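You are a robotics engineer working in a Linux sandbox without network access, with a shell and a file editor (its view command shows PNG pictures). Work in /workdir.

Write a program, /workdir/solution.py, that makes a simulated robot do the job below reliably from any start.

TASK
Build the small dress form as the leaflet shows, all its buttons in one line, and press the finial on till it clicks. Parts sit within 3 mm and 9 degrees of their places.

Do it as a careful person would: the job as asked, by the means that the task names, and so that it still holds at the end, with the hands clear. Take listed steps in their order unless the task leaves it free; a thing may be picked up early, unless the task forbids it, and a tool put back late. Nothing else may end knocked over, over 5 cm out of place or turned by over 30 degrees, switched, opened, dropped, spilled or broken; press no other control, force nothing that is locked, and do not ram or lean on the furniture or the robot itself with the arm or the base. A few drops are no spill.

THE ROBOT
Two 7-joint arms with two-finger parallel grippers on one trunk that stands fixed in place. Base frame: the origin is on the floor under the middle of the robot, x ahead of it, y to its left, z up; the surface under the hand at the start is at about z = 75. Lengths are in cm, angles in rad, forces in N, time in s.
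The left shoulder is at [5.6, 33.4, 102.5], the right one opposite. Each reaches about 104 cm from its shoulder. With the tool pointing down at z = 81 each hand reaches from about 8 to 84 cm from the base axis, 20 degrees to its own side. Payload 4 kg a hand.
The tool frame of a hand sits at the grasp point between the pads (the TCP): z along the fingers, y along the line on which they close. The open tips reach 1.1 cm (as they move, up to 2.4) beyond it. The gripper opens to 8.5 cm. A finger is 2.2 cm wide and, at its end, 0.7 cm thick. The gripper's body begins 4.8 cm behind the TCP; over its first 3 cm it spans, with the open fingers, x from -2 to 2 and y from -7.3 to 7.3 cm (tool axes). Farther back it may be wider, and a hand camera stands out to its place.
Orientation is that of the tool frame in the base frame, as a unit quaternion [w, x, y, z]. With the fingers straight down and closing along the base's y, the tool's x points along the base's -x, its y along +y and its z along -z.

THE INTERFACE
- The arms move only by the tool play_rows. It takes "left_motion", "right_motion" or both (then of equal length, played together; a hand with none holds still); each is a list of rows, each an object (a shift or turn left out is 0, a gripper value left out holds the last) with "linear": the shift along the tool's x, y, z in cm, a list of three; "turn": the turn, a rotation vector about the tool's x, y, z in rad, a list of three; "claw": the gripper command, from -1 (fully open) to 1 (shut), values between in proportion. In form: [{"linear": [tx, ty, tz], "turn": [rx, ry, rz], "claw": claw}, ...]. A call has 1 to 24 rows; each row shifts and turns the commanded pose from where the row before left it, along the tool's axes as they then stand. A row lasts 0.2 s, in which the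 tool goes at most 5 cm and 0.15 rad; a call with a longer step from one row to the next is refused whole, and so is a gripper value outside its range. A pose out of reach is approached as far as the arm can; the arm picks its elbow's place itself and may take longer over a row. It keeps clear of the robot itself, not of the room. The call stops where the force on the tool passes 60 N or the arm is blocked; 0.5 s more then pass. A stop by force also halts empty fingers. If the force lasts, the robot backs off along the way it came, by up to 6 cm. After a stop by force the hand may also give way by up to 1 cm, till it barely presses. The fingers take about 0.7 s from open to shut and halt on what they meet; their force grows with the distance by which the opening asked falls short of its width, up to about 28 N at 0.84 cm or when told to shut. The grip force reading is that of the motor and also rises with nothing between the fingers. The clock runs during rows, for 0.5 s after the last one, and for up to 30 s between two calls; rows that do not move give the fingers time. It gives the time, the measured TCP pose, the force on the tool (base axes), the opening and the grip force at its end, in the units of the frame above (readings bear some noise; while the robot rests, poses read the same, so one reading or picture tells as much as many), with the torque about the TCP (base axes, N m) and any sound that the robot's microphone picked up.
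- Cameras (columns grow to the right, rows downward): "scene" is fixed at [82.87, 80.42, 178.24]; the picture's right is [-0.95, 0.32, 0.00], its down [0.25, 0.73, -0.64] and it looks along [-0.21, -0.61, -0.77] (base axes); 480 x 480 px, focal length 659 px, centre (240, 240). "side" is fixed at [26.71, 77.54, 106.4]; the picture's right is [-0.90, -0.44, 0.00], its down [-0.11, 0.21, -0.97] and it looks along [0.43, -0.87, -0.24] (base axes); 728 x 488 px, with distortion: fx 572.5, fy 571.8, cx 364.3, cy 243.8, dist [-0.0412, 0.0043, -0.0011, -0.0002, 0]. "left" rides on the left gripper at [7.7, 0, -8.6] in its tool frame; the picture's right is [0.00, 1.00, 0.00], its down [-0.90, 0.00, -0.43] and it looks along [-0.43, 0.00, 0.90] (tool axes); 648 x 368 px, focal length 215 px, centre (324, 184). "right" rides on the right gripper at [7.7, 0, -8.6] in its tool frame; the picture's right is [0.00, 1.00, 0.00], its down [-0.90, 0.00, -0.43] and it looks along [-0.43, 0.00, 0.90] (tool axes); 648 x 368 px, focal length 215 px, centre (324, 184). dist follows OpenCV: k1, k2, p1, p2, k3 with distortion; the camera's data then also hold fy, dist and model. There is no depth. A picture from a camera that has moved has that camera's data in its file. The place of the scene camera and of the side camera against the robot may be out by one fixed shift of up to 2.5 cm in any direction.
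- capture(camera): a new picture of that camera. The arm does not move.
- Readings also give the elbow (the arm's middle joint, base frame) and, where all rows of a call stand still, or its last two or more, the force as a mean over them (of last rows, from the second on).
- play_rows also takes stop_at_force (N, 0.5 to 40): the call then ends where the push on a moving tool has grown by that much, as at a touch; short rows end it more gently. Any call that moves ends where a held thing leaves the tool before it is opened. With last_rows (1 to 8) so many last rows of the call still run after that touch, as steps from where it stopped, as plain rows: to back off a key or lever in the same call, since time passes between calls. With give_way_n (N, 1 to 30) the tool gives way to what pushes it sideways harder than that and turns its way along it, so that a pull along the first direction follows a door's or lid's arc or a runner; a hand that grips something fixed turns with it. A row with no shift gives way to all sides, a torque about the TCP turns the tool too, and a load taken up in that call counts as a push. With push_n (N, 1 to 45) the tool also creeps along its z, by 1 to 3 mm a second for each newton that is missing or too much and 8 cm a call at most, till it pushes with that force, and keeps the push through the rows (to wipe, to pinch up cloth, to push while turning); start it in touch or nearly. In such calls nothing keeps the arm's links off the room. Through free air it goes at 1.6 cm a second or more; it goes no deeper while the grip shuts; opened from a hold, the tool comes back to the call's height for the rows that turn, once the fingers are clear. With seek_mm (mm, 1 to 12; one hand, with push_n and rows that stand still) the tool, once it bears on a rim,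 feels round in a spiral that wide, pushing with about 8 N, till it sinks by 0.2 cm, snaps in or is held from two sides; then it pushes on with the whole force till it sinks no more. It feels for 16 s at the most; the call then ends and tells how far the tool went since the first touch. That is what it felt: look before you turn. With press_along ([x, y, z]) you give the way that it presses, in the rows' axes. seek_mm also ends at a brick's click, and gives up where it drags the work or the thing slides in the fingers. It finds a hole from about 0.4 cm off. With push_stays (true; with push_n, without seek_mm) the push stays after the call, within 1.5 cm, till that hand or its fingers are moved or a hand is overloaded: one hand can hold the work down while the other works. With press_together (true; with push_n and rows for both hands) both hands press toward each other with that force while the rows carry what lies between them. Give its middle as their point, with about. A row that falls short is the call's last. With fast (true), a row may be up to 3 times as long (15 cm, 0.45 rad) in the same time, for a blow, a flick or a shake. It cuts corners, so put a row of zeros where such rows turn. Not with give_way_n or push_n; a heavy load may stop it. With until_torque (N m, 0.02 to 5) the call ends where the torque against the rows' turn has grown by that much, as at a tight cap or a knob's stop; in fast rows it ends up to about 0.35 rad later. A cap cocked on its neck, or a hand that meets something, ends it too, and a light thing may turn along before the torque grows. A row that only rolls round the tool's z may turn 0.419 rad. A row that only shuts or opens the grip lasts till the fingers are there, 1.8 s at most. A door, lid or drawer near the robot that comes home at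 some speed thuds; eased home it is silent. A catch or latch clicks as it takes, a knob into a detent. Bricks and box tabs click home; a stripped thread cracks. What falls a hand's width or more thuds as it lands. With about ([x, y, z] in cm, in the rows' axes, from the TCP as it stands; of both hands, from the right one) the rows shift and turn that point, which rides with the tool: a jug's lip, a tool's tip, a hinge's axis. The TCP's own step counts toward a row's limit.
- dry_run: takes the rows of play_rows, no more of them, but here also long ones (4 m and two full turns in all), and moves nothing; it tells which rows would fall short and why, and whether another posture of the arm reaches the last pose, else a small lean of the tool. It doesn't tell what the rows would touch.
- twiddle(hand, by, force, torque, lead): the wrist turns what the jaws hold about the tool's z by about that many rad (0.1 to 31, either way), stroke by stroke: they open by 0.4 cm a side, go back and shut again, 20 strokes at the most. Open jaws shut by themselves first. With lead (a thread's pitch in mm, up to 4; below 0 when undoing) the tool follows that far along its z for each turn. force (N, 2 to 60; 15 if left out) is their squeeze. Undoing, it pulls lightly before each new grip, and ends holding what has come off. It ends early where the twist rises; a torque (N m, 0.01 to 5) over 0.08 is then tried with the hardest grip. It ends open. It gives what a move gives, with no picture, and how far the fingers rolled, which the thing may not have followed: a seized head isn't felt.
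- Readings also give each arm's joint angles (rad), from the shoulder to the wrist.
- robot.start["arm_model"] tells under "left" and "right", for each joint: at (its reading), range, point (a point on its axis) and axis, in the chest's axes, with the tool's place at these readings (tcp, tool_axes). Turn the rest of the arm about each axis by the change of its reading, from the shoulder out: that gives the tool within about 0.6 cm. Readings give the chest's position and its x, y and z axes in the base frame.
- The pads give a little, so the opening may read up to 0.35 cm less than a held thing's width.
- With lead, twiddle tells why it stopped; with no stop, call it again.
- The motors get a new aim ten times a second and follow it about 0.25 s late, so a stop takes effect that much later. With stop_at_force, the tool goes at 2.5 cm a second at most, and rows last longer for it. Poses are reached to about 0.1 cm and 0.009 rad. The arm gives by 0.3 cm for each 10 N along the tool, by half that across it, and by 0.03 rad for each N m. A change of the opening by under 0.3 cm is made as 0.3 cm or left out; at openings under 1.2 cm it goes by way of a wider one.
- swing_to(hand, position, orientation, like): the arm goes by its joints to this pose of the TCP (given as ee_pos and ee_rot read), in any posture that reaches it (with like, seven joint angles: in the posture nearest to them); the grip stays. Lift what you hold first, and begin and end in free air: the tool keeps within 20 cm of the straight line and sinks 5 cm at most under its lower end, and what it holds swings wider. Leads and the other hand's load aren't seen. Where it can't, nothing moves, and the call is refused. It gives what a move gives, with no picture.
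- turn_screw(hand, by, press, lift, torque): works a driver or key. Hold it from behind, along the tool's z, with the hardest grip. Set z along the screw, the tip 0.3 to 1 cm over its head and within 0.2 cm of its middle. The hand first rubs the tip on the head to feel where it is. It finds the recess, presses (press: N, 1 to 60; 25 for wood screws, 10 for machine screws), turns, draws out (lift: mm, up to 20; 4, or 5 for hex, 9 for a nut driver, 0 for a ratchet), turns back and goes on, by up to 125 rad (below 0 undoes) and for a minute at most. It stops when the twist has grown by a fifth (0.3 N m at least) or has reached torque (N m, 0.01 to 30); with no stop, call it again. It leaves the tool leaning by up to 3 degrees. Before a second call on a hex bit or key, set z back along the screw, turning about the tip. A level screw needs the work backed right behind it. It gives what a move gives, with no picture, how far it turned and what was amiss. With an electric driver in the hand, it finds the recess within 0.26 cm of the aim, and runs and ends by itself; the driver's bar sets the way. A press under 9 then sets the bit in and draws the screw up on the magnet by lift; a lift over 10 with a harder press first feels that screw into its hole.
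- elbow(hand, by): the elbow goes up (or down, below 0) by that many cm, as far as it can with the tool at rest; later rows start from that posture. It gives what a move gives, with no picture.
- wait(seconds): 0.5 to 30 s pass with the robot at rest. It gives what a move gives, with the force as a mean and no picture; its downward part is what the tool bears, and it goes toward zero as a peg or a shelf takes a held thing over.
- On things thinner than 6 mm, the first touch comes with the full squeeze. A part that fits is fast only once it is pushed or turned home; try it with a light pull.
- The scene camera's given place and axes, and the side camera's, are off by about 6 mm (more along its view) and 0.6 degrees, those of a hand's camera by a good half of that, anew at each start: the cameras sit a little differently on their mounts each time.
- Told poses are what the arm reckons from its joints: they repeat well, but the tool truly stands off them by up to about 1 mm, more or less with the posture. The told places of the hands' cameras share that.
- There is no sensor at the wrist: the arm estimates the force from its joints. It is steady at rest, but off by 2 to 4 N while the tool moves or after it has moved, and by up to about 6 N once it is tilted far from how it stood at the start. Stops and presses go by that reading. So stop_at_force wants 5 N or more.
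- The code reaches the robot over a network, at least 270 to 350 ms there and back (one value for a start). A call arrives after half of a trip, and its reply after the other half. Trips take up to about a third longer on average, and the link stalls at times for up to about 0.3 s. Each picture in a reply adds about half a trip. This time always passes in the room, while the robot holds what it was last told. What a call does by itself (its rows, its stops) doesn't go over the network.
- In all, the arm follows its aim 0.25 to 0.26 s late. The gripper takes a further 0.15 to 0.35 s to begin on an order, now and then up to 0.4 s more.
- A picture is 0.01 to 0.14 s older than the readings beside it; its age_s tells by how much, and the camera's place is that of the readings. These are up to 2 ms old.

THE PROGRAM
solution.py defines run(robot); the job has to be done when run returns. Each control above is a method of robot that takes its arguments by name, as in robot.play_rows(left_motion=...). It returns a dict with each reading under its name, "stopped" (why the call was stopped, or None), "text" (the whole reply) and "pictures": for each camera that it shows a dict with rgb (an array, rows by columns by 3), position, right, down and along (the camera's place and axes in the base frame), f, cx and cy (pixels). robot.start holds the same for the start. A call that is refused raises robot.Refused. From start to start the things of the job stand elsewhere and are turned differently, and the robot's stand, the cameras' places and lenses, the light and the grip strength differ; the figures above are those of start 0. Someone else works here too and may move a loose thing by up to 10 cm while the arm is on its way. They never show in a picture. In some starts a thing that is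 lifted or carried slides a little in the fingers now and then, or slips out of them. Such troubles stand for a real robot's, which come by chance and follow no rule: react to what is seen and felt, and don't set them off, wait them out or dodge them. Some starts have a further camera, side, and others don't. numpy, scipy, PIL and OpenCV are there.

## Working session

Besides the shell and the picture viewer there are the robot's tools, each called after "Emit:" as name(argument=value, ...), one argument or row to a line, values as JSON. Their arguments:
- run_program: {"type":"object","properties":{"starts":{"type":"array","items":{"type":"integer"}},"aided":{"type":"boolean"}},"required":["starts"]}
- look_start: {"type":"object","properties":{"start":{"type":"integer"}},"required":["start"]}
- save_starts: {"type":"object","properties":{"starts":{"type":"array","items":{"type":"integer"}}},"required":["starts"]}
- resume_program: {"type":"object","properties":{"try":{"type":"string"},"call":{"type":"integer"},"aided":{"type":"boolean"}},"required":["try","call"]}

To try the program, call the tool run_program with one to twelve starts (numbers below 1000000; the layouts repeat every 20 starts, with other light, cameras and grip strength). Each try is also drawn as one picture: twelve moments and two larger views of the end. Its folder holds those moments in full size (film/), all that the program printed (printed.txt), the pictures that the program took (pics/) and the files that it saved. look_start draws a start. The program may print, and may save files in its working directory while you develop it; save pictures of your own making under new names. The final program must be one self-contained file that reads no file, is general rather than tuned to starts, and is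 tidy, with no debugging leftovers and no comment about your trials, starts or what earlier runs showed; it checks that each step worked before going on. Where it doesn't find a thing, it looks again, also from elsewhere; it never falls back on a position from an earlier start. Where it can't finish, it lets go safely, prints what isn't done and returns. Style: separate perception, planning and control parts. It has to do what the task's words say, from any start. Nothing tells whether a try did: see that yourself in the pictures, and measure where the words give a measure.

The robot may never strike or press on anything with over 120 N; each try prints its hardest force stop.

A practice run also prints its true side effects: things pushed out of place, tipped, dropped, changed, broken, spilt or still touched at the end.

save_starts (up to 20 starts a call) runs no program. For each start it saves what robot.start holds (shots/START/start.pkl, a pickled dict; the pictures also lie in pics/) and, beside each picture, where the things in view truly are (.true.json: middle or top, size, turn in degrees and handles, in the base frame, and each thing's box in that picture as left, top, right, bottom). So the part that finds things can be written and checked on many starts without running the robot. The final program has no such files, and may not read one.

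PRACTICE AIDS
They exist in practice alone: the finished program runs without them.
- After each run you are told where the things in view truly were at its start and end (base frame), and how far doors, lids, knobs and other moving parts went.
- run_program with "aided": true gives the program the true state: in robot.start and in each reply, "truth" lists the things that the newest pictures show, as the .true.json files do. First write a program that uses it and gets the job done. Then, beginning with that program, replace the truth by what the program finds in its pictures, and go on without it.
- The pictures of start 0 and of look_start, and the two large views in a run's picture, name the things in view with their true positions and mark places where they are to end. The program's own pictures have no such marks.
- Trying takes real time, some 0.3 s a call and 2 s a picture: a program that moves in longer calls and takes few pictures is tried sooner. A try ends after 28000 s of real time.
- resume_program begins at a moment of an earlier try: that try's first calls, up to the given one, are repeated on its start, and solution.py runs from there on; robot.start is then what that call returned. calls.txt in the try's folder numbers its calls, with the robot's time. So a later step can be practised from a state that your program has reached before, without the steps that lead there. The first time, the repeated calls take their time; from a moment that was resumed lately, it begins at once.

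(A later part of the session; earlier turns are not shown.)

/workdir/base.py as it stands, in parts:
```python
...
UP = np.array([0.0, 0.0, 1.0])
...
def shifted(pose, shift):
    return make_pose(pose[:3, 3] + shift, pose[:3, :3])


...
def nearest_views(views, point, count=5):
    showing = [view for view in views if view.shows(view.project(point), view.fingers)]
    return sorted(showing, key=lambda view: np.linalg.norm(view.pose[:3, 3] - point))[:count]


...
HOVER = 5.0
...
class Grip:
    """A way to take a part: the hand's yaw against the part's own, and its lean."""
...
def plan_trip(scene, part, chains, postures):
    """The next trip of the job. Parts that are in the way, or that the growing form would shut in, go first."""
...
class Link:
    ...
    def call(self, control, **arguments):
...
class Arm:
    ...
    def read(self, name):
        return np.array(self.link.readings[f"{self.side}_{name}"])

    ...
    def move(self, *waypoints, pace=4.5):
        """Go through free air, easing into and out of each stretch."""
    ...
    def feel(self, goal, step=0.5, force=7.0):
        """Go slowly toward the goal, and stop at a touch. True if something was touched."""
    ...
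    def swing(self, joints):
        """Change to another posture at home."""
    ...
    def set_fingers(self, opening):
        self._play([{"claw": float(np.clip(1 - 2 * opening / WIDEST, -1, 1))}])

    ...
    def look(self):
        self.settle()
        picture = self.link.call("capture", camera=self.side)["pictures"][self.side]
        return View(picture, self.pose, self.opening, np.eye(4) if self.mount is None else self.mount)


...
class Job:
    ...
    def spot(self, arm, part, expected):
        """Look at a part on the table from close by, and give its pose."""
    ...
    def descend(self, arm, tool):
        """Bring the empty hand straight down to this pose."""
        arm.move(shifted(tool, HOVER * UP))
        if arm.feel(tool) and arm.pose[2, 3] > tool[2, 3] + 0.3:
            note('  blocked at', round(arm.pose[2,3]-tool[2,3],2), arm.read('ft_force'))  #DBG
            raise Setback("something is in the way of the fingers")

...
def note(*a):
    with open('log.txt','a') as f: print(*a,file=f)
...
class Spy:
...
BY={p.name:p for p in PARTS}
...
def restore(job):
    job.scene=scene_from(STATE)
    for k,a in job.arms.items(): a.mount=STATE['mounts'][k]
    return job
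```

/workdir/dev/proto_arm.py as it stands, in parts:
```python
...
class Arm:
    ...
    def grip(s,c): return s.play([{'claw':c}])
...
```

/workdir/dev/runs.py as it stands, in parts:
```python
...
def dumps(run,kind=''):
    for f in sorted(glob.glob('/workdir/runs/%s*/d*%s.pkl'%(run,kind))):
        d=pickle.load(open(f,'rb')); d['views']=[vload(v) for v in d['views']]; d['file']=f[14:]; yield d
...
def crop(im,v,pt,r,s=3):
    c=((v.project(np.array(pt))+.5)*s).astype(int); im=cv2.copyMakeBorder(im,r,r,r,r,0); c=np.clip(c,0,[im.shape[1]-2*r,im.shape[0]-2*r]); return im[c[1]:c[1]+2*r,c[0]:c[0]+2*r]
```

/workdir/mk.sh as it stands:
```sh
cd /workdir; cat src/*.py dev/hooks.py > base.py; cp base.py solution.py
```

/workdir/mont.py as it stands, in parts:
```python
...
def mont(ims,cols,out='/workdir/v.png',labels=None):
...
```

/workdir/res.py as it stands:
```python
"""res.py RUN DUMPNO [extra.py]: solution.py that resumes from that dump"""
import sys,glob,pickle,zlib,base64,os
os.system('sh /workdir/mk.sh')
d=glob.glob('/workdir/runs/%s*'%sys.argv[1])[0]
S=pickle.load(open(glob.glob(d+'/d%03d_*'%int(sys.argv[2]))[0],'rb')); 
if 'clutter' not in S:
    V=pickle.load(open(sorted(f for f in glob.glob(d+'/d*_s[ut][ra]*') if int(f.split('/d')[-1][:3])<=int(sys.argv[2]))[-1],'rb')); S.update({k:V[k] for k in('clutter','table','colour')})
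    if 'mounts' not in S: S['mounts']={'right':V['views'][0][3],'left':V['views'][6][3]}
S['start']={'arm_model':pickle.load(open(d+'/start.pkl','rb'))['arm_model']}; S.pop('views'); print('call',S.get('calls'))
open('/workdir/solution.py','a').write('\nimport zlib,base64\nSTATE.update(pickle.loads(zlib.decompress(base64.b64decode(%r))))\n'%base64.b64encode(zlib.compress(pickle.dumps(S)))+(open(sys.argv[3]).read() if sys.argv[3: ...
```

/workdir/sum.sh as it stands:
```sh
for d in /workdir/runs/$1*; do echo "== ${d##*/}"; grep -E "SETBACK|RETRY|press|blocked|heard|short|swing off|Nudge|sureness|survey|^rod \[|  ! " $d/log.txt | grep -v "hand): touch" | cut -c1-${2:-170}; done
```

```bash
cd /workdir; sh sum.sh 017 150
```

```text
== 017_start10
  sureness shoulder slice 2.0
  sureness blue slice 2.9
survey 92.8 missing []
rod [66.94 11.93 99.51 y156.7 t0.1] 0.89 T[66.8, 12.0, 87.2] y156.0 h24.5
SETBACK 1087.1 the teal slice is not where it should be
survey 1178.3 missing []
rod [66.94 11.92 99.51 y156.2 t0.2] 0.74 T[66.9, 12.0, 87.2] y157.0 h24.5
1217.2 call 561 d 63 teal slice Nudge right lean 0.0 yaw 3.14 to [52.91 3.39 74.98 y-84.6 t0.0]
survey 1352.4 missing []
rod [66.96 11.93 99.52 y155.4 t0.1] 0.72 T[66.9, 12.0, 87.2] y157.0 h24.5
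    ! 1533.9 {} stopped in row 14 (left hand): the held thing left the tool; the commanded pose is now the measured one
    short left 11.02 0.253 [ 0.24  0.89 -0.68  1.44  0.61  1.03 -0.41]
SETBACK 1546.7 the left arm fell short: stopped in row 14 (left hand): the held thing left the tool; the commanded pose is now the measured one
survey 1749.6 missing []
rod [66.95 11.91 99.53 y156.0 t0.1] 0.73 T[66.9, 12.0, 87.2] y157.0 h24.5
    short right 0.46 0.004 [-1.4   0.64 -1.82  1.56  0.62  1.73  2.37]
  press 15 [0.02 0.05 0.15] [-2.2  1.8 15.2] False
    ! 2210.9 {'heard': 'snap'} 
  press 25 [-0.03  0.04  0.05] [-5.1 -2.4 25.2] True
== 017_start3
  sureness shoulder slice 1.2
survey 193.4 missing []
rod [63.80 -1.59 99.55 y165.9 t0.0] 0.86 T[63.8, -1.5, 87.2] y166.0 h24.5
    swing off [ 0.05 -0.03  0.1  -0.   -0.05 -0.02  0.04]
1036.1 call 463 d 50 teal slice Nudge right lean 0.25 yaw 0.0 to [61.22 -27.71 75.07 y-101.7 t0.0]
  sureness shoulder slice 2.0
survey 1170.1 missing []
rod [63.89 -1.56 99.55 y-14.3 t0.0] 0.73 T[63.9, -1.5, 87.2] y166.0 h24.5
SETBACK 1596.2 the neck piece is not where it should be
survey 1690.6 missing []
rod [63.88 -1.58 99.56 y165.5 t0.0] 0.67 T[63.9, -1.5, 87.2] y166.0 h24.5
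    swing off [-0.42 -0.57  0.65 -0.01 -1.23 -0.45  0.9 ]
SETBACK 1948.5 the finial is not seen on the rod
survey 2154.4 missing ['finial']
rod [63.88 -1.54 99.52 y0.2 t0.0] 0.62 T[63.9, -1.5, 87.2] y166.0 h24.5
    ! 2224.7 {'heard': 'snap'} 
  press 15 [-0.03  0.04  0.04] [-0.8 -0.5 14.4] True
== 017_start5
survey 93.4 missing []
rod [65.79 8.57 99.53 y80.0 t0.1] 0.88 T[65.9, 8.6, 87.2] y-100.0 h24.5
SETBACK 582.7 the pink slice is not where it should be
survey 687.0 missing []
rod [65.80 8.58 99.53 y80.5 t0.1] 0.83 T[65.9, 8.6, 87.2] y-100.0 h24.5
    swing off [-0.33 -0.84  1.07 -0.01  1.24  2.04 -1.79]
1208.0 call 534 d 59 shoulder slice Nudge left lean 0.25 yaw 3.67 to [75.50 22.47 75.03 y-99.8 t0.0]
survey 1359.5 missing []
rod [65.84 8.58 99.53 y80.5 t0.1] 0.72 T[65.9, 8.6, 87.2] y-100.0 h24.5
  press 15 [0.04 0.05 0.16] [-1.  -2.8 14.8] False
    ! 1784.6 {'heard': 'snap'} 
  press 25 [-0.04  0.05  0.04] [-4.2 -5.1 25.3] True
== 017_start7
survey 93.3 missing []
rod [51.79 -0.46 99.56 y-7.5 t0.1] 0.86 T[51.8, -0.5, 87.2] y172.0 h24.5
    swing off [ 0.    0.04 -0.05  0.01  0.1  -0.03 -0.08]
    swing off [-0.1   0.   -0.11 -0.    0.01 -0.01  0.  ]
  RETRY
SETBACK 646.6 the yellow slice has shifted in the fingers
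survey 750.1 missing []
rod [51.79 -0.45 99.57 y-8.6 t0.1] 0.84 T[51.8, -0.5, 87.2] y172.0 h24.5
SETBACK 790.6 swing_to was refused: it found no way there; nothing moved
survey 893.5 missing []
rod [51.80 -0.43 99.55 y-7.2 t0.1] 0.83 T[51.8, -0.5, 87.2] y172.0 h24.5
    short left 0.46 0.01 [ 0.03  1.02 -0.78  1.38  1.2   0.67 -0.87]
SETBACK 2079.3 the finial is not seen on the rod
survey 2300.1 missing ['finial']
rod [51.75 -0.49 99.52 y135.3 t0.1] 0.63 T[51.8, -0.4, 87.2] y172.0 h24.5
  press 15 [-0.08  0.11  0.16] [ 0.3  0.2 16.4] False
    ! 2375.8 {'heard': 'snap'} 
  press 25 [0.   0.01 0.06] [ 1.3 -1.2 24.7] True
== 017_start8
  sureness blue slice 2.7
survey 90.5 missing []
rod [68.55 6.88 99.41 y89.9 t0.1] 0.86 T[68.6, 7.0, 87.2] y-91.0 h24.5
    short left 0.65 0.006 [ 0.64  1.48 -1.05  0.88  2.09  0.43 -1.12]
SETBACK 962.9 the teal slice has shifted in the fingers
survey 1160.7 missing []
rod [68.56 6.88 99.46 y89.4 t0.1] 0.72 T[68.6, 7.0, 87.2] y-91.0 h24.5
    short left 0.57 0.011 [ 0.64  1.47 -1.04  0.87  2.07  0.42 -1.11]
    short left 0.53 0.0 [-0.14  0.87 -0.26  1.11  2.24 -1.22 -1.19]
  RETRY
    ! 1782.4 {'heard': 'snap'} 
  press 15 [ 0.07 -0.02  0.07] [-3.1 -1.4 15.1] True
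== 017_start9
  sureness shoulder slice 2.8
survey 87.7 missing []
rod [64.77 0.87 99.55 y85.0 t0.1] 0.83 T[64.7, 0.8, 87.2] y-94.0 h24.5
    swing off [ 0.07 -0.02  0.11  0.   -0.03 -0.03  0.03]
    ! 1081.9 {} stopped in row 11 (left hand): the held thing left the tool; the commanded pose is now the measured one
    short left 0.08 0.021 [-0.5   0.95 -1.16  1.84  1.    1.08 -0.38]
SETBACK 1093.0 the left arm fell short: stopped in row 11 (left hand): the held thing left the tool; the commanded pose is now the measured one
survey 1201.2 missing []
rod [64.77 0.90 99.54 y86.3 t0.1] 0.67 T[64.7, 0.9, 87.2] y-94.0 h24.5
    ! 1407.6 {} stopped in row 6 (right hand): the held thing left the tool; the commanded pose is now the measured one
    short right 15.56 0.006 [ 0.18  0.91 -0.53  1.51  1.99 -0.5  -1.1 ]
SETBACK 1422.2 the right arm fell short: stopped in row 6 (right hand): the held thing left the tool; the commanded pose is now the measured one
survey 1623.0 missing ['shoulder slice']
rod [64.77 0.91 99.54 y86.3 t0.1] 0.68 T[64.7, 0.9, 87.2] y-94.0 h24.5
SETBACK 1663.7 no way was found to the shoulder slice
survey 1859.9 missing ['shoulder slice']
rod [64.78 0.92 99.55 y86.6 t0.1] 0.67 T[64.7, 0.9, 87.2] y-94.0 h24.5
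SETBACK 1900.7 no way was found to the shoulder slice
survey 2096.4 missing ['shoulder slice']
rod [64.77 0.93 99.53 y85.5 t0.1] 0.68 T[64.7, 0.9, 87.2] y-94.0 h24.5
SETBACK 2137.6 no way was found to the shoulder slice
survey 2333.4 missing ['shoulder slice']
rod [64.78 0.92 99.55 y85.9 t0.1] 0.67 T[64.7, 0.9, 87.2] y-94.0 h24.5
SETBACK 2374.4 no way was found to the shoulder slice
survey 2570.5 missing ['shoulder slice']
rod [64.77 0.91 99.54 y85.6 t0.1] 0.67 T[64.7, 0.9, 87.2] y-94.0 h24.5
SETBACK 2611.5 no way was found to the shoulder slice
```

```bash
cd /workdir
grep -nE -B7 -A1 "left the tool; the commanded pose is now the measured one$" runs/017_start9/log.txt | grep -v SETBACK | cut -c1-190; cat > t.py <<'E'
from dev.runs import *
d=list(dumps('017_start9','survey'))[-1]
t=d['truth']['cream shoulder slice']; print(t); c=np.array(t['centre'])
ims=[crop(up(gam(v.rgb[...,::-1]),4),v,c,150,4) for v in nearest_views(d['views'],c,10)]
mont(ims,5)
E
python t.py
```

```text
120-    at 6.1 96.8 [-1.1 -1.7  5.6] 5.08
121-    at 0.69 91.39 [-1.4  0.8  4.5] 5.08
122-    at 0.05 90.75 [-1.1 -0.5  9. ] 5.08
123-  mounted <-0.05 -0.01 0.01 | -0.0 -0.1 0.5> 0.8 0.65 T[65.3, 0.9, 91.5] y86.0 h1.6 T[64.7, 0.9, 87.2] y-94.0 h24.5
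124-1059.1 call 481 d 60 red slice Grip left lean 0.0 yaw 0.0 to [49.00 21.00 75.00 y85.0 t0.0]
125-  spot red slice moved [0.06 0.  ] score 0.75 0.8 [48.38 29.58 75.02 y-164.5 t0.0] T[48.3, 29.7, 75.8] y-164.0 h1.6
126-  grip 4.8 4.5 28.8 [ 0.  -0.3  1.2]
127:    ! 1081.9 {} stopped in row 11 (left hand): the held thing left the tool; the commanded pose is now the measured one
128-    short left 0.08 0.021 [-0.5   0.95 -1.16  1.84  1.    1.08 -0.38]
130-survey 1201.2 missing []
--
149-  spot shoulder slice moved [0.07 0.01] score 0.82 0.87 [57.96 25.58 75.02 y174.0 t0.0] T[57.9, 25.5, 76.0] y174.0 h2.1
150-  grip 3.82 3.69 28.8 [-0.8  0.3  0.6]
151-  down [ 0.01  0.01 -0.05] [0.2 1.2 0.7] 3.69
152-  spot shoulder slice moved [0.05 0.  ] score 0.88 0.94 [55.04 25.54 75.00 y85.0 t0.0] T[55.0, 25.5, 76.0] y85.0 h2.1
153-1384.4 call 635 d 74 shoulder slice Grip right lean 1.03 yaw 3.14 to [64.66 0.77 93.90 y85.0 t0.0]
154-  spot shoulder slice moved [0.21 0.  ] score 0.87 0.88 [54.90 25.38 75.00 y85.2 t0.0] T[55.0, 25.5, 76.0] y85.0 h2.1
155-  grip 3.82 3.69 28.9 [-1.2  0.1  4.1]
156:    ! 1407.6 {} stopped in row 6 (right hand): the held thing left the tool; the commanded pose is now the measured one
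157-    short right 15.56 0.006 [ 0.18  0.91 -0.53  1.51  1.99 -0.5  -1.1 ]
159-survey 1623.0 missing ['shoulder slice']
{'name': 'cream shoulder slice', 'centre': [56.6, 22.5, 76.0], 'size': [8.9, 3.8, 2.1], 'yaw': 52.0, 'tilt': 180, 'foot_top_z': [75.0, 77.1]}
```

View /workdir/v.png

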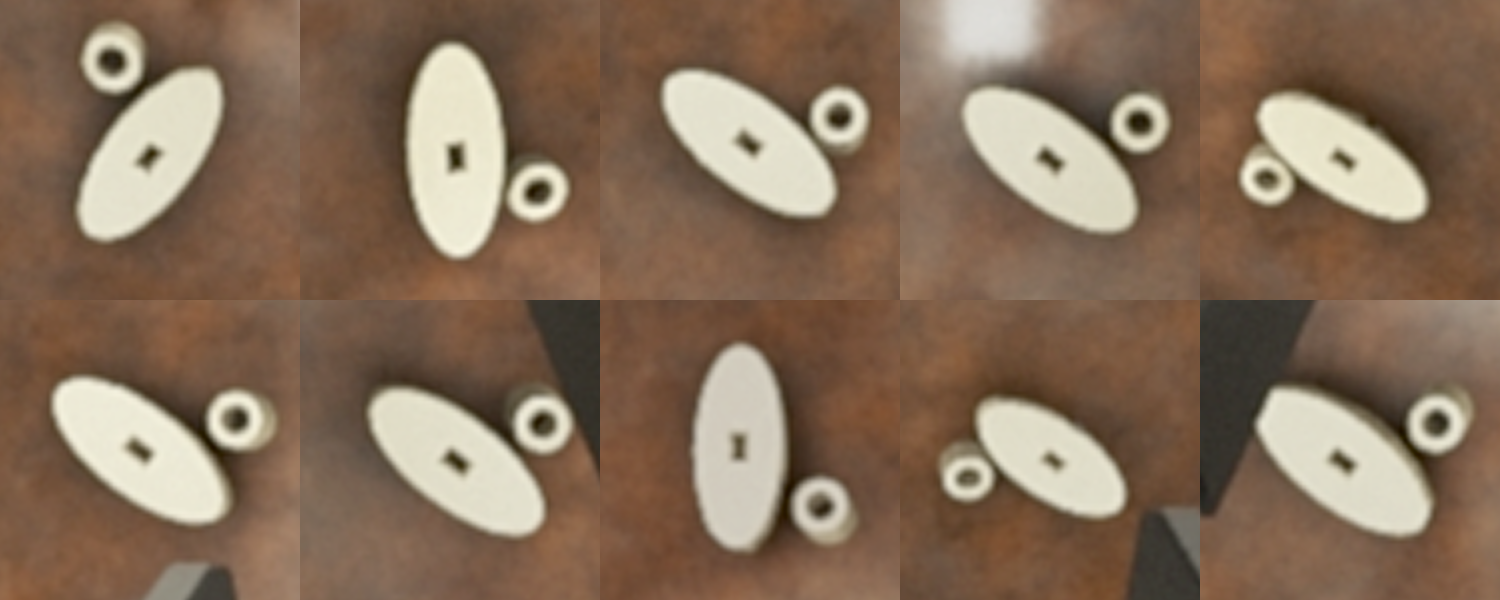

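```bash
cd /workdir && ls runs/017_start9 | grep -v "^d[0-9]" ; head -3 runs/017_start9/calls.txt | cut -c1-300; for r in 017_start9 017_start10 013_start2; do echo == $r; grep -B3 "left the tool" runs/$r/calls.txt | cut -c1-260 | head -12; done; grep -B4 "left the tool; the commanded pose is now the measured one$" runs/017_start10/log.txt | cut -c1-170; grep -A12 "781.0" runs/013_start2/log.txt | cut -c1-170 | grep -E "781|spot"; grep "spot red" runs/017_start9/log.txt runs/017_start10/log.txt | cut -c1-190
```

```text
calls.txt
film
film.png
log.txt
pics
printed.txt
solution.py
start.pkl
1 1.3 s play_rows
2 4.8 s play_rows
3 6.8 s swing_to
== 017_start9
== 017_start10
== 013_start2
  mounted <0.04 0.01 0.02 | -0.1 -0.1 -0.3> 0.79 0.62 T[66.6, 11.5, 91.5] y-24.0 h1.6 T[66.9, 12.0, 87.2] y157.0 h24.5
1503.7 call 692 d 73 red slice Grip left lean 0.0 yaw 3.14 to [50.50 -9.00 75.00 y-23.3 t0.0]
  spot red slice moved [0.05 0.01] score 0.51 0.89 [50.25 39.86 74.99 y-88.1 t0.0] T[49.9, 39.9, 75.8] y-88.0 h1.6
  grip 4.8 4.41 39.0 [-2.7 -1.   4.9]
    ! 1533.9 {} stopped in row 14 (left hand): the held thing left the tool; the commanded pose is now the measured one
    short left 11.02 0.253 [ 0.24  0.89 -0.68  1.44  0.61  1.03 -0.41]
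SETBACK 1546.7 the left arm fell short: stopped in row 14 (left hand): the held thing left the tool; the commanded pose is now the measured one
    ! 781.0 {} stopped in row 5 (right hand): the held thing left the tool; the commanded pose is now the measured one
  spot yellow slice moved [0.08 0.02] score 0.84 0.92 [47.24 -17.41 75.06 y-151.8 t0.0] T[47.2, -17.4, 75.8] y-152.0 h1.6
  spot yellow slice moved [0.28 0.01] score 0.79 0.96 [49.23 -16.35 74.98 y7.0 t0.0] T[49.2, -16.5, 75.8] y7.0 h1.6
runs/017_start9/log.txt:  spot red slice moved [0.06 0.  ] score 0.75 0.8 [48.38 29.58 75.02 y-164.5 t0.0] T[48.3, 29.7, 75.8] y-164.0 h1.6
runs/017_start9/log.txt:  spot red slice moved [0.06 0.  ] score 0.66 0.81 [48.25 25.56 75.00 y151.1 t0.0] T[48.3, 25.7, 75.8] y151.0 h1.6
runs/017_start9/log.txt:  spot red slice moved [0.31 0.01] score 0.57 0.81 [49.30 21.08 75.01 y84.6 t0.0] T[49.5, 21.0, 75.8] y85.0 h1.6
runs/017_start9/log.txt:  spot red slice moved [0.24 0.  ] score 0.78 0.8 [49.12 20.93 75.00 y84.7 t0.0] T[49.5, 21.0, 75.8] y85.0 h1.6
runs/017_start10/log.txt:  spot red slice moved [0.05 0.01] score 0.51 0.89 [50.25 39.86 74.99 y-88.1 t0.0] T[49.9, 39.9, 75.8] y-88.0 h1.6
runs/017_start10/log.txt:  spot red slice moved [0.15 0.  ] score 0.83 0.92 [49.30 7.46 75.01 y-46.2 t0.0] T[49.2, 7.3, 75.8] y-46.0 h1.6
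```

```bash
cd /workdir && for r in 3 5 7 8 10; do echo == $r; grep -E -B4 "SETBACK.*(not where|not seen|shifted|swing_to)" runs/017_start$r/log.txt | cut -c1-185; done; grep -B7 RETRY runs/017_start7/log.txt runs/017_start8/log.txt -h | cut -c1-170
```

```text
== 3
  spot neck piece moved [0.14 0.  ] score 0.73 0.8 [79.60 -8.48 75.00 y-4.9 t0.0] T[79.6, -8.3, 75.7] y-71.0 h1.4
  grip 2.62 2.41 44.9 [ 1.8  1.4 -0.1]
  down [0.05 0.02 0.04] [ 1.1 -0.1  2. ] 2.41
  spot neck piece moved [0.3 0. ] score 0.19 0.27 [63.70 -13.51 75.00 y-62.1 t0.0] T[64.3, -13.4, 75.7] y-128.0 h1.4
SETBACK 1596.2 the neck piece is not where it should be
--
    at 0.19 98.49 [-3.2 -1.  -0.3] 2.35
  mounted <0.10 -0.03 0.03 | -0.0 0.0 0.0> 0.91 0.74 T[63.9, -1.5, 99.9] y-72.0 h2.7 T[63.9, -1.5, 87.2] y166.0 h24.5
1916.8 call 881 d 91 finial Press right lean 1.5707963267948966 yaw 4.71 to [63.99 -1.35 98.30 y-14.1 t0.0]
  mounted <-0.20 0.05 0.03 | -0.0 -0.0 0.0> 0.65 0.3 T[63.9, -1.5, 99.9] y-72.0 h2.7 T[63.9, -1.5, 87.2] y166.0 h24.5
SETBACK 1948.5 the finial is not seen on the rod
== 5
    at -0.04 84.26 [-6.8 -3.9  4.7] 4.99
  mounted <0.04 -0.01 -0.01 | -0.0 -0.0 0.1> 0.9 0.82 T[65.9, 8.7, 85.1] y80.0 h1.6 T[65.9, 8.6, 87.2] y-100.0 h24.5
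562.3 call 246 d 26 pink slice Grip left lean 0.0 yaw 1.57 to [56.50 28.50 75.00 y80.0 t0.0]
  spot pink slice moved [0.53 0.06] score 0.0 0.06 [65.25 38.55 75.01 y30.5 t0.0] T[57.8, 36.9, 75.8] y31.0 h1.6
SETBACK 582.7 the pink slice is not where it should be
== 7
  held <0.13 -0.01 -1.15 | 0.1 4.0 0.2> (0.24, 0.84) 282 [41.98 0.94 99.28 y-7.5 t4.1] T[41.9, 0.9, 100.0] y-8.0 h1.6
  stand [51.93 -0.43 99.50 y-7.5 t0.0] 0.75 69 T[51.8, -0.5, 87.2] y172.0 h24.5
    ! 625.6 {} stopped in row 4 (right hand): touch's line, as far along as t
  down [0.03 0.   1.21] [ 1.5 -0.7  1.1] 5.15
SETBACK 646.6 the yellow slice has shifted in the fingers
survey 750.1 missing []
rod fits [(0.84, 173), (0.84, 170), (0.83, 167), (0.82, 178), (0.77, 160), (0.74, 51)]
rod [51.79 -0.45 99.57 y-8.6 t0.1] 0.84 T[51.8, -0.5, 87.2] y172.0 h24.5
790.6 call 358 d 30 yellow slice Grip right lean 1.03 yaw 3.14 to [51.79 -0.45 82.70 y-7.5 t0.0]
SETBACK 790.6 swing_to was refused: it found no way there; nothing moved
--
    at 0.2 98.5 [ 1.3 -1.3  0.9] 2.35
  mounted <0.12 -0.04 0.02 | 0.0 0.0 -0.0> 0.7 0.58 T[51.8, -0.5, 99.9] y-152.0 h2.7 T[51.8, -0.4, 87.2] y172.0 h24.5
2048.2 call 895 d 95 finial Press right lean 1.5707963267948966 yaw 4.97 to [51.80 -0.56 98.30 y-7.5 t0.0]
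  mounted <-0.12 0.24 0.11 | -0.1 -0.0 -0.0> 0.67 0.33 T[51.8, -0.5, 99.9] y-152.0 h2.7 T[51.8, -0.4, 87.2] y172.0 h24.5
SETBACK 2079.3 the finial is not seen on the rod
== 8
  held <-0.26 -0.22 -0.81 | 5.2 0.4 -0.3> (0.38, 0.88) 374 [68.87 16.26 99.65 y89.7 t5.0] T[69.6, 16.5, 100.7] y91.0 h1.6
  stand [68.56 6.84 99.50 y89.9 t0.0] 0.83 72 T[68.6, 7.0, 87.2] y-91.0 h24.5
    ! 941.5 {} stopped in row 6 (left hand): touch's line, as far along as th
  down [ 0.03 -0.    0.98] [-0.3  0.3  3.7] 4.99
SETBACK 962.9 the teal slice has shifted in the fingers
== 10
    at -0.0 89.1 [1.1 0.  4.8] 5.6
  mounted <-0.02 0.02 0.03 | -0.0 -0.1 1.1> 0.85 0.73 T[66.6, 11.5, 89.9] y-22.0 h1.6 T[66.9, 12.0, 87.2] y157.0 h24.5
1063.0 call 481 d 59 teal slice Grip left lean 0.0 yaw 3.14 to [50.50 -3.00 75.00 y-23.3 t0.0]
  spot teal slice moved [0.3  0.09] score 0.03 0.16 [50.35 4.41 74.99 y-88.5 t0.0] T[52.7, 0.3, 75.8] y-84.0 h1.6
SETBACK 1087.1 the teal slice is not where it should be
  stand [51.83 -0.44 99.50 y-7.5 t0.0] 0.79 58 T[51.8, -0.5, 87.2] y172.0 h24.5
    at 14.1 96.8 [ 0.5 -0.1 -0.8] 5.32
    at 0.74 83.44 [ 1.1 -0.6 -1.1] 5.32
    ! 582.7 {} stopped in row 5 (right hand): touch's line, as far along as t
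    at 0.58 83.28 [ 1.  -0.6  0.3] 5.32
    ! 584.4 {} stopped in row 4 (right hand): touch's line, as far along as t
    at 0.58 83.28 [ 1.2 -0.4  0.1] 5.32
  RETRY
--
  grip 3.06 3.01 44.3 [-0.5 -2.   3.3]
  held <-0.04 0.12 0.27 | 5.9 -3.2 0.0> (0.74, 0.89) 166 [63.88 9.79 100.80 y90.0 t6.8] T[64.1, 9.8, 101.0] y-4.0 h0.9
  stand [68.66 6.93 99.50 y89.9 t0.1] 0.75 128 T[68.7, 7.0, 87.2] y-90.0 h24.5
    ! 1651.3 {} stopped in row 13 (left hand): touch's line, as far along as t
    at 0.66 98.06 [-1.2 -0.5  0.7] 3.01
    ! 1652.9 {} stopped in row 4 (left hand): touch's line, as far along as th
    at 0.75 98.15 [-1.2 -0.3  2.1] 3.01
  RETRY
```

```bash
cd /workdir && cat > dev/held.py <<'E'
import re,glob,sys,collections
R=collections.defaultdict(list)
for f in sorted(sum([glob.glob('/workdir/runs/%s_*/log.txt'%r) for r in sys.argv[1:]],[])):
    name=None
    for l in open(f):
        m=re.match(r'[\d.]+ call \d+ d \d+ (\w+ ?\w*) (Grip|Nudge|Press)',l)
        if m: name=m[1]; first=True
        m=re.match(r'  grip ([\d.]+) ([\d.]+) ([\d.]+)',l)
        if m: g=(float(m[2]),float(m[3]))
        m=re.match(r'  held <(\S+) (\S+) (\S+) \| (\S+) (\S+)',l)
        if m and first: R[name].append('%5.2f'%float(m[3])); first=False; F=R['force']; 
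        if m and name=='turned column': R['force'].append('%5.0f'%g[1])
        m=re.match(r'  down \[\s*(\S+)\s+(\S+)\s+([-\d.]+)\s*\] \[.*\] ([\d.]+)',l)
        if m: R['down '+name].append('%5.2f'%float(m[3]))
for k in sorted(R,key=lambda k:k.startswith('down')): print(k[:12].ljust(12),*R[k])
E
python dev/held.py 013 017; python - <<'E'
import sys; sys.path.insert(0,'/workdir')
from dev.runs import *
E
ls runs/017_start9/film; sed -n '/^48[0-9] /p;/^49[0-3] /p' runs/017_start9/calls.txt | tr '\n' ';'; echo; sed -n '/^63[5-9] /p;/^64[0-9] /p' runs/017_start9/calls.txt | tr '\n' ';'; echo;  sed -n '/^69[2-9] /p;/^70[0-6] /p' runs/017_start10/calls.txt | tr '\n' ';'
```

```text
turned colum  0.18  0.04  0.04  0.04  0.04  0.25  0.01 -0.01  0.02  0.31
force           43    29    28    30    39    45    42    36    44    29
hip disc     -0.00 -0.05 -0.04 -0.03 -0.06 -0.08 -0.07  0.03 -0.03 -0.06
blue slice   -0.06 -0.05 -0.16 -0.02 -0.17 -0.03  0.00  0.04  0.01 -0.03  0.02
yellow slice -0.04 -0.14 -0.03 -0.24 -0.24 -0.24 -0.01 -0.04 -0.04 -0.03  0.02
green slice  -0.04 -0.11 -0.17 -0.05 -0.05 -0.03 -0.02 -0.02 -0.13 -0.03
pink slice    0.06  0.02  0.02 -0.02 -0.00  0.03  0.08  0.01 -0.04  0.06
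purple slice -0.13 -0.14 -0.01 -0.03 -0.04 -0.03 -0.01  0.03 -0.06  0.07
orange slice -0.01 -0.05  0.02 -0.02  0.18  0.02 -0.00 -0.25 -0.19  0.03
teal slice   -0.31 -0.51 -0.37 -0.58 -0.34 -0.28 -0.17 -0.30 -0.81 -0.73 -0.38
red slice    -0.27 -0.29 -0.21 -0.50 -0.08 -0.11 -0.14 -0.26 -0.34 -0.33
shoulder sli -0.01 -0.04  0.01 -0.20 -0.01 -0.00  0.00 -0.47 -0.00
neck piece    0.02  0.01  0.01 -0.00  0.02 -0.01  0.00  0.00  0.02
neck ring    -0.01 -0.00 -0.01 -0.02 -0.03 -0.02 -0.00  0.02  0.27
finial       -0.00 -0.00 -0.00  0.00 -0.01  0.00 -0.01  0.00  0.01
down neck pi  0.02  0.04  0.01  0.08
down yellow   0.06 -0.00  0.05  0.08 -0.01  0.27  1.21
down green s -0.03  0.03  0.12  0.03 -0.03 -0.01 -0.02
down pink sl  0.05  0.07 -0.01  0.03 -0.00  0.08 -0.03 -0.04 -0.06
down purple   0.03 -0.01 -0.03 -0.03  0.03 -0.02 -0.01 -0.02  0.11  0.02
down orange  -0.05  0.09 -0.00  0.01  0.04  0.07  0.12  0.01 -0.04
down teal sl  0.15  0.98  0.87  1.09  0.57  0.67  0.70  0.92  1.12  0.98  0.88
down red sli  0.26  0.49  0.65  0.32  0.32  0.74  0.46
down shoulde -0.02  0.07 -0.01  0.04 -0.05 -0.02 -0.01  0.04  0.00 -0.09  0.07 -0.05
down neck ri -0.02  0.05
down blue sl -0.14 -0.16  0.05  0.03  0.20  0.04  0.02
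down hip dis -0.02
down turned   0.00  0.01 -0.10
00_0s.png
01_52s.png
02_139s.png
03_221s.png
04_347s.png
05_678s.png
06_839s.png
07_1150s.png
08_1421s.png
09_1754s.png
10_2395s.png
11_2612s.png
480 1055.3 s capture;481 1059.1 s play_rows;482 1063.0 s swing_to;483 1064.4 s play_rows;484 1065.8 s play_rows;485 1069.5 s play_rows;486 1070.8 s wait;487 1071.1 s capture;488 1072.7 s play_rows;489 1075.7 s play_rows;490 1077.3 s play_rows;491 1079.1 s play_rows;492 1081.9 s play_rows;493 1085.3 s play_rows;
635 1384.4 s play_rows;636 1386.3 s swing_to;637 1387.5 s play_rows;638 1388.9 s play_rows;639 1392.5 s play_rows;640 1396.1 s play_rows;641 1397.3 s wait;642 1397.6 s capture;643 1399.2 s play_rows;644 1402.4 s play_rows;645 1404.0 s play_rows;646 1405.8 s play_rows;647 1407.6 s play_rows;648 1410.2 s play_rows;649 1411.6 s play_rows;
692 1503.7 s play_rows;693 1513.8 s swing_to;694 1515.3 s play_rows;695 1516.7 s play_rows;696 1520.5 s play_rows;697 1521.9 s wait;698 1522.2 s capture;699 1523.9 s play_rows;700 1526.9 s play_rows;701 1528.4 s play_rows;702 1530.2 s play_rows;703 1533.9 s play_rows;704 1539.2 s play_rows;705 1540.6 s play_rows;706 1545.3 s play_rows;
```

```bash
cd /workdir && for n in red teal; do for f in runs/013_*/log.txt runs/017_*/log.txt; do awk -v n=$n -v f=${f:9:7} '/^[0-9.]+ call/{on=($6==n); if(on) printf "\n%s %s l%s y%s:",f,n,substr($11,1,4),$13} on&&/^  grip/{printf " %s F%s",$3,$4} on&&/^  down/{printf " down %s",$NF} on&&/^    at/{printf " at %s",$NF} on&&/left the tool/{printf " OUT"}' $f; done; done | awk 'NF' | paste - - | column -t -s$'\t'
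```

```text
bash: column: command not found
```

```bash
cd /workdir
for n in red teal; do for f in runs/013_*/log.txt runs/017_*/log.txt; do awk -v n=$n -v f=${f:14:2} '/^[0-9.]+ call/{on=($6==n); if(on) printf "\n%s %s l%s y%s:",f,n,substr($11,1,4),$13} on&&/^  grip/{printf " %s F%s",$3,$4} on&&/^  down/{printf " down %s",$NF} on&&/^    at/{printf " at %s",$NF} on&&/^    !.*left the tool/{printf " OUT"}' $f; done; done | awk 'NF' | paste - -
```

```text
1/ red l0.0 y3.14: 4.45 F43.1 down 4.41	1/ red l1.03 y3.14: 4.41 F42.7 at 4.37 at 4.37 at 4.37
2/ red l0.0 y0.0: 4.43 F28.9 down 4.28	2/ red l1.03 y3.14: 4.47 F29.1 at 4.33 at 4.33 at 4.33
4/ red l1.03 y3.14: 4.44 F29.3 at 4.39 at 4.39 at 4.37	6/ red l0.0 y0.0: 4.45 F29.2 down 4.21
6/ red l1.03 y3.14: 4.49 F29.4 at 4.33 at 4.33 at 4.33	10 red l0.0 y3.14: 4.41 F39.0 OUT
10 red l1.03 y3.14: 4.47 F39.1 at 4.41 at 4.41 at 4.41	3/ red l0.0 y0.0: 4.35 F44.7 down 4.35
3/ red l1.03 y3.14: 4.52 F44.6 at 4.45 at 4.45 at 4.45	5/ red l1.03 y0.0: 4.47 F41.4 at 4.47 at 4.47 at 4.47
7/ red l0.0 y3.14: 4.48 F35.7 down 4.4	7/ red l1.03 y3.14: 4.4 F36.4 at 4.37 at 4.37 at 4.37
8/ red l0.0 y3.14: 4.4 F43.8 down 4.15	8/ red l1.03 y0.0: 4.5 F44.0 at 4.37 at 4.31 at 4.31
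9/ red l0.0 y0.0: 4.5 F28.8 OUT	9/ red l0.0 y0.0: 4.53 F28.5 down 4.31
9/ red l1.03 y3.14: 4.4 F29.0 at 4.31 at 4.31 at 4.31	1/ teal l0.25 y5.5: 5.77 F20.5
1/ teal l0.0 y5.76: 6.04 F43.0 down 6.04	1/ teal l1.03 y3.14: 5.34 F42.9 at 5.15 at 5.15 at 5.15 at 5.15
2/ teal l0.0 y3.14: 5.27 F29.0 down 5.04	2/ teal l1.03 y3.14: 5.21 F26.7 at 5.0 at 5.0 at 5.0
4/ teal l0.0 y3.14: 5.31 F28.7 down 5.08	4/ teal l1.03 y3.14: 5.29 F28.7 at 5.08 at 5.08 at 5.08
6/ teal l0.25 y3.14: 5.23 F30.2 down 4.95	6/ teal l1.03 y3.14: 5.15 F27.8 at 5.03 at 5.03 at 5.03
10 teal l0.0 y3.14:	10 teal l0.0 y3.14:
10 teal l0.0 y3.4: 5.39 F38.3 down 5.37	10 teal l1.03 y3.14: 5.25 F37.4 at 5.16 at 5.16 at 5.16
3/ teal l0.25 y0.0:	3/ teal l0.25 y6.02: 5.44 F44.1 down 5.2
3/ teal l1.03 y3.14: 5.3 F44.8 at 5.13 at 5.13 at 5.13	5/ teal l0.0 y0.0: 5.2 F41.5 down 5.12
5/ teal l1.03 y3.14: 5.28 F41.7 at 5.2 at 5.2 at 5.2	7/ teal l-0.2 y0.0: 5.24 F35.9 down 5.04
7/ teal l0.5 y2.88: 5.35 F34.1 down 5.07	7/ teal l1.03 y3.14: 5.32 F36.0 at 5.07 at 5.07 at 5.07
8/ teal l1.03 y0.0: 5.12 F39.0 down 4.99	8/ teal l1.03 y0.0: 5.21 F40.1 at 5.05 at 5.05 at 4.99 at 4.99 at 4.99 at 4.99
9/ teal l0.0 y0.0: 5.36 F28.6 down 5.08	9/ teal l1.03 y3.14: 5.36 F28.5 at 5.08 at 5.08 at 5.08
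```

```bash
cd /workdir && cat > dev/x_red.py <<'E'

def run(robot):
    robot = Spy(robot); job = restore(Job(robot)); part = BY['red slice']; sc = job.scene
    chains = {s: a.chain for s, a in job.arms.items()}; postures = {s: a.read("joint angles") for s, a in job.arms.items()}
    trip = plan_trip(sc, part, chains, postures); arm = job.arms[trip.side]; g = trip.grip
    note(trip.side, g.lean, g.yaw)
    arm.swing(trip.posture); arm.set_fingers(g.opening); arm.move(*trip.inward)
    for dz, squeeze, lean in ((0,1.6,0),(-0.2,1.6,0),(0,0.6,0),(-0.2,0.6,0),(0,1.6,0.3),(-0.2,1.6,0.3),(-0.35,1.6,0),(0,1.6,0),(-0.2,1.6,0),(0,0.6,0)):
        try:
            g = Grip(part, trip.grip.yaw, lean)
            arm.move(shifted(g.tool(sc.lying[part]), HOVER*UP))
            tool = shifted(g.tool(job.spot(arm, part, sc.lying[part])), dz*UP)
            job.descend(arm, tool); out=['z%.2f'%(arm.pose-tool)[2,3], 'f%.0f'%arm.read('ft_force')[2]]
            arm.set_fingers(g.width - squeeze); out += [arm.opening, 'F%.0f'%arm.read('grasp_force')]
            arm.move(shifted(tool, 2.0*UP)); out.append(arm.opening)
            for k in range(4):
                job.link.call('wait', seconds=1.5); out.append(arm.opening)
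            for k in range(2):
                arm.move(shifted(tool, [0,-3,2.0])); arm.move(shifted(tool, [0,0,2.0])); out.append(arm.opening)
            arm.look(); t=TRUE['red slice']; out += [t['centre'][2]-75.8-(arm.pose-tool)[2,3], t['tilt']]
            arm.feel(tool, step=0.2); arm.set_fingers(g.opening); arm.move(shifted(tool, HOVER*UP))
            note('X', dz, squeeze, lean, *[round(x,2) if isinstance(x,float) else x for x in out])
        except Setback as e:
            note('X', dz, squeeze, lean, out, e); arm.set_fingers(g.opening); arm.move(shifted(tool, HOVER*UP))
E
python res.py 017_start10 73 dev/x_red.py
```

```text
call 692
```

Emit:
resume_program(
  try="017_start10",
  call=692,
  aided=true,
)

```text
start 10: the program ran to its end; ended at 1663 s after 94 calls; force stops 0; side effects: none; picture: runs/018_start10/film.png
truly, at the start (base frame, cm): dress form foot middle [66.8, 12.0, 87.2], turned 156.0 degrees; turned column middle [80.6, 1.1, 76.6], turned -80.0 degrees; hip disc middle [49.5, 18.4, 75.4], turned 121.0 degrees; blue slice middle [58.7, 39.9, 75.8], turned -84.0 degrees; yellow slice middle [48.8, -8.8, 75.8], turned -74.0 degrees; green slice middle [49.8, 26.8, 75.8], turned 5.0 degrees; pink slice middle [67.8, 37.8, 75.8], turned -111.0 degrees; purple slice middle [59.2, -17.0, 75.8], turned -94.0 degrees; orange slice middle [66.4, 25.7, 75.8], turned -87.0 degrees; teal slice middle [49.8, 4.7, 75.8], turned -83.0 degrees; red slice middle [49.9, 39.9, 75.8], turned -88.0 degrees; cream shoulder slice middle [59.1, 26.0, 76.0], turned -95.0 degrees; neck piece middle [75.3, 24.3, 75.7], turned -10.0 degrees; neck ring middle [51.7, -25.0, 75.4], turned -47.0 degrees; top finial middle [67.6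, -24.1, 76.3], turned 54.0 degrees; book middle [77.3, -10.7, 78.9], turned -96.0 degrees
truly, at the end (base frame, cm): dress form foot middle [66.9, 12.0, 87.2], turned 157.0 degrees; turned column middle [66.9, 12.1, 78.6], turned -76.0 degrees; hip disc middle [66.9, 12.1, 80.6], turned 121.0 degrees; blue slice middle [66.8, 12.1, 81.9], turned -23.0 degrees; yellow slice middle [66.9, 12.1, 83.5], turned -24.0 degrees; green slice middle [66.9, 12.0, 85.1], turned -23.0 degrees; pink slice middle [66.9, 12.0, 86.7], turned -23.0 degrees; purple slice middle [66.7, 11.8, 88.3], turned -25.0 degrees; orange slice middle [66.6, 11.5, 89.9], turned -22.0 degrees; teal slice middle [66.6, 11.5, 91.5], turned -24.0 degrees; red slice middle [49.4, 37.7, 75.8], turned -85.0 degrees; cream shoulder slice middle [58.0, -3.0, 76.0], turned -95.0 degrees; neck piece middle [75.3, 24.3, 75.7], turned -10.0 degrees; neck ring middle [51.7, -25.0, 75.4], turned -47.0 degrees; top finial middle [67.6, -24.1, 76.3], turned 54.0 degrees; dress form leaflet middle [91.9, 26.5, 88.3], turned -90.0 degrees
```

```bash
cd /workdir && grep -E "^X|left the" runs/018_start10/log.txt | cut -c1-200
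```

```text
X 0 1.6 0 z-0.09 f1 4.47 F39 4.44 4.44 4.44 4.44 4.44 4.44 4.44 -0.1 4
X -0.2 1.6 0 z0.12 f2 4.44 F39 4.44 4.44 4.44 4.44 4.44 4.44 4.44 -0.25 4
    ! 1615.7 {} stopped in row 4 (left hand): the held thing left the tool; the commanded pose is now the measured one
X 0 0.6 0 ['z-0.02', 'f0', 4.52, 'F18', 4.52, 4.52, 4.52, 4.52, 4.52] the left arm fell short: stopped in row 4 (left hand): the held thing left the tool; the commanded pose is now the measured one
X -0.2 0.6 0 ['z-0.02', 'f0', 4.52, 'F18', 4.52, 4.52, 4.52, 4.52, 4.52] the red slice is not where it should be
X 0 1.6 0.3 ['z-0.02', 'f0', 4.52, 'F18', 4.52, 4.52, 4.52, 4.52, 4.52] the red slice is not where it should be
X -0.2 1.6 0.3 ['z-0.02', 'f0', 4.52, 'F18', 4.52, 4.52, 4.52, 4.52, 4.52] the red slice is not where it should be
X -0.35 1.6 0 ['z-0.02', 'f0', 4.52, 'F18', 4.52, 4.52, 4.52, 4.52, 4.52] the red slice is not where it should be
X 0 1.6 0 ['z-0.02', 'f0', 4.52, 'F18', 4.52, 4.52, 4.52, 4.52, 4.52] the red slice is not where it should be
X -0.2 1.6 0 ['z-0.02', 'f0', 4.52, 'F18', 4.52, 4.52, 4.52, 4.52, 4.52] the red slice is not where it should be
X 0 0.6 0 ['z-0.02', 'f0', 4.52, 'F18', 4.52, 4.52, 4.52, 4.52, 4.52] the red slice is not where it should be
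```

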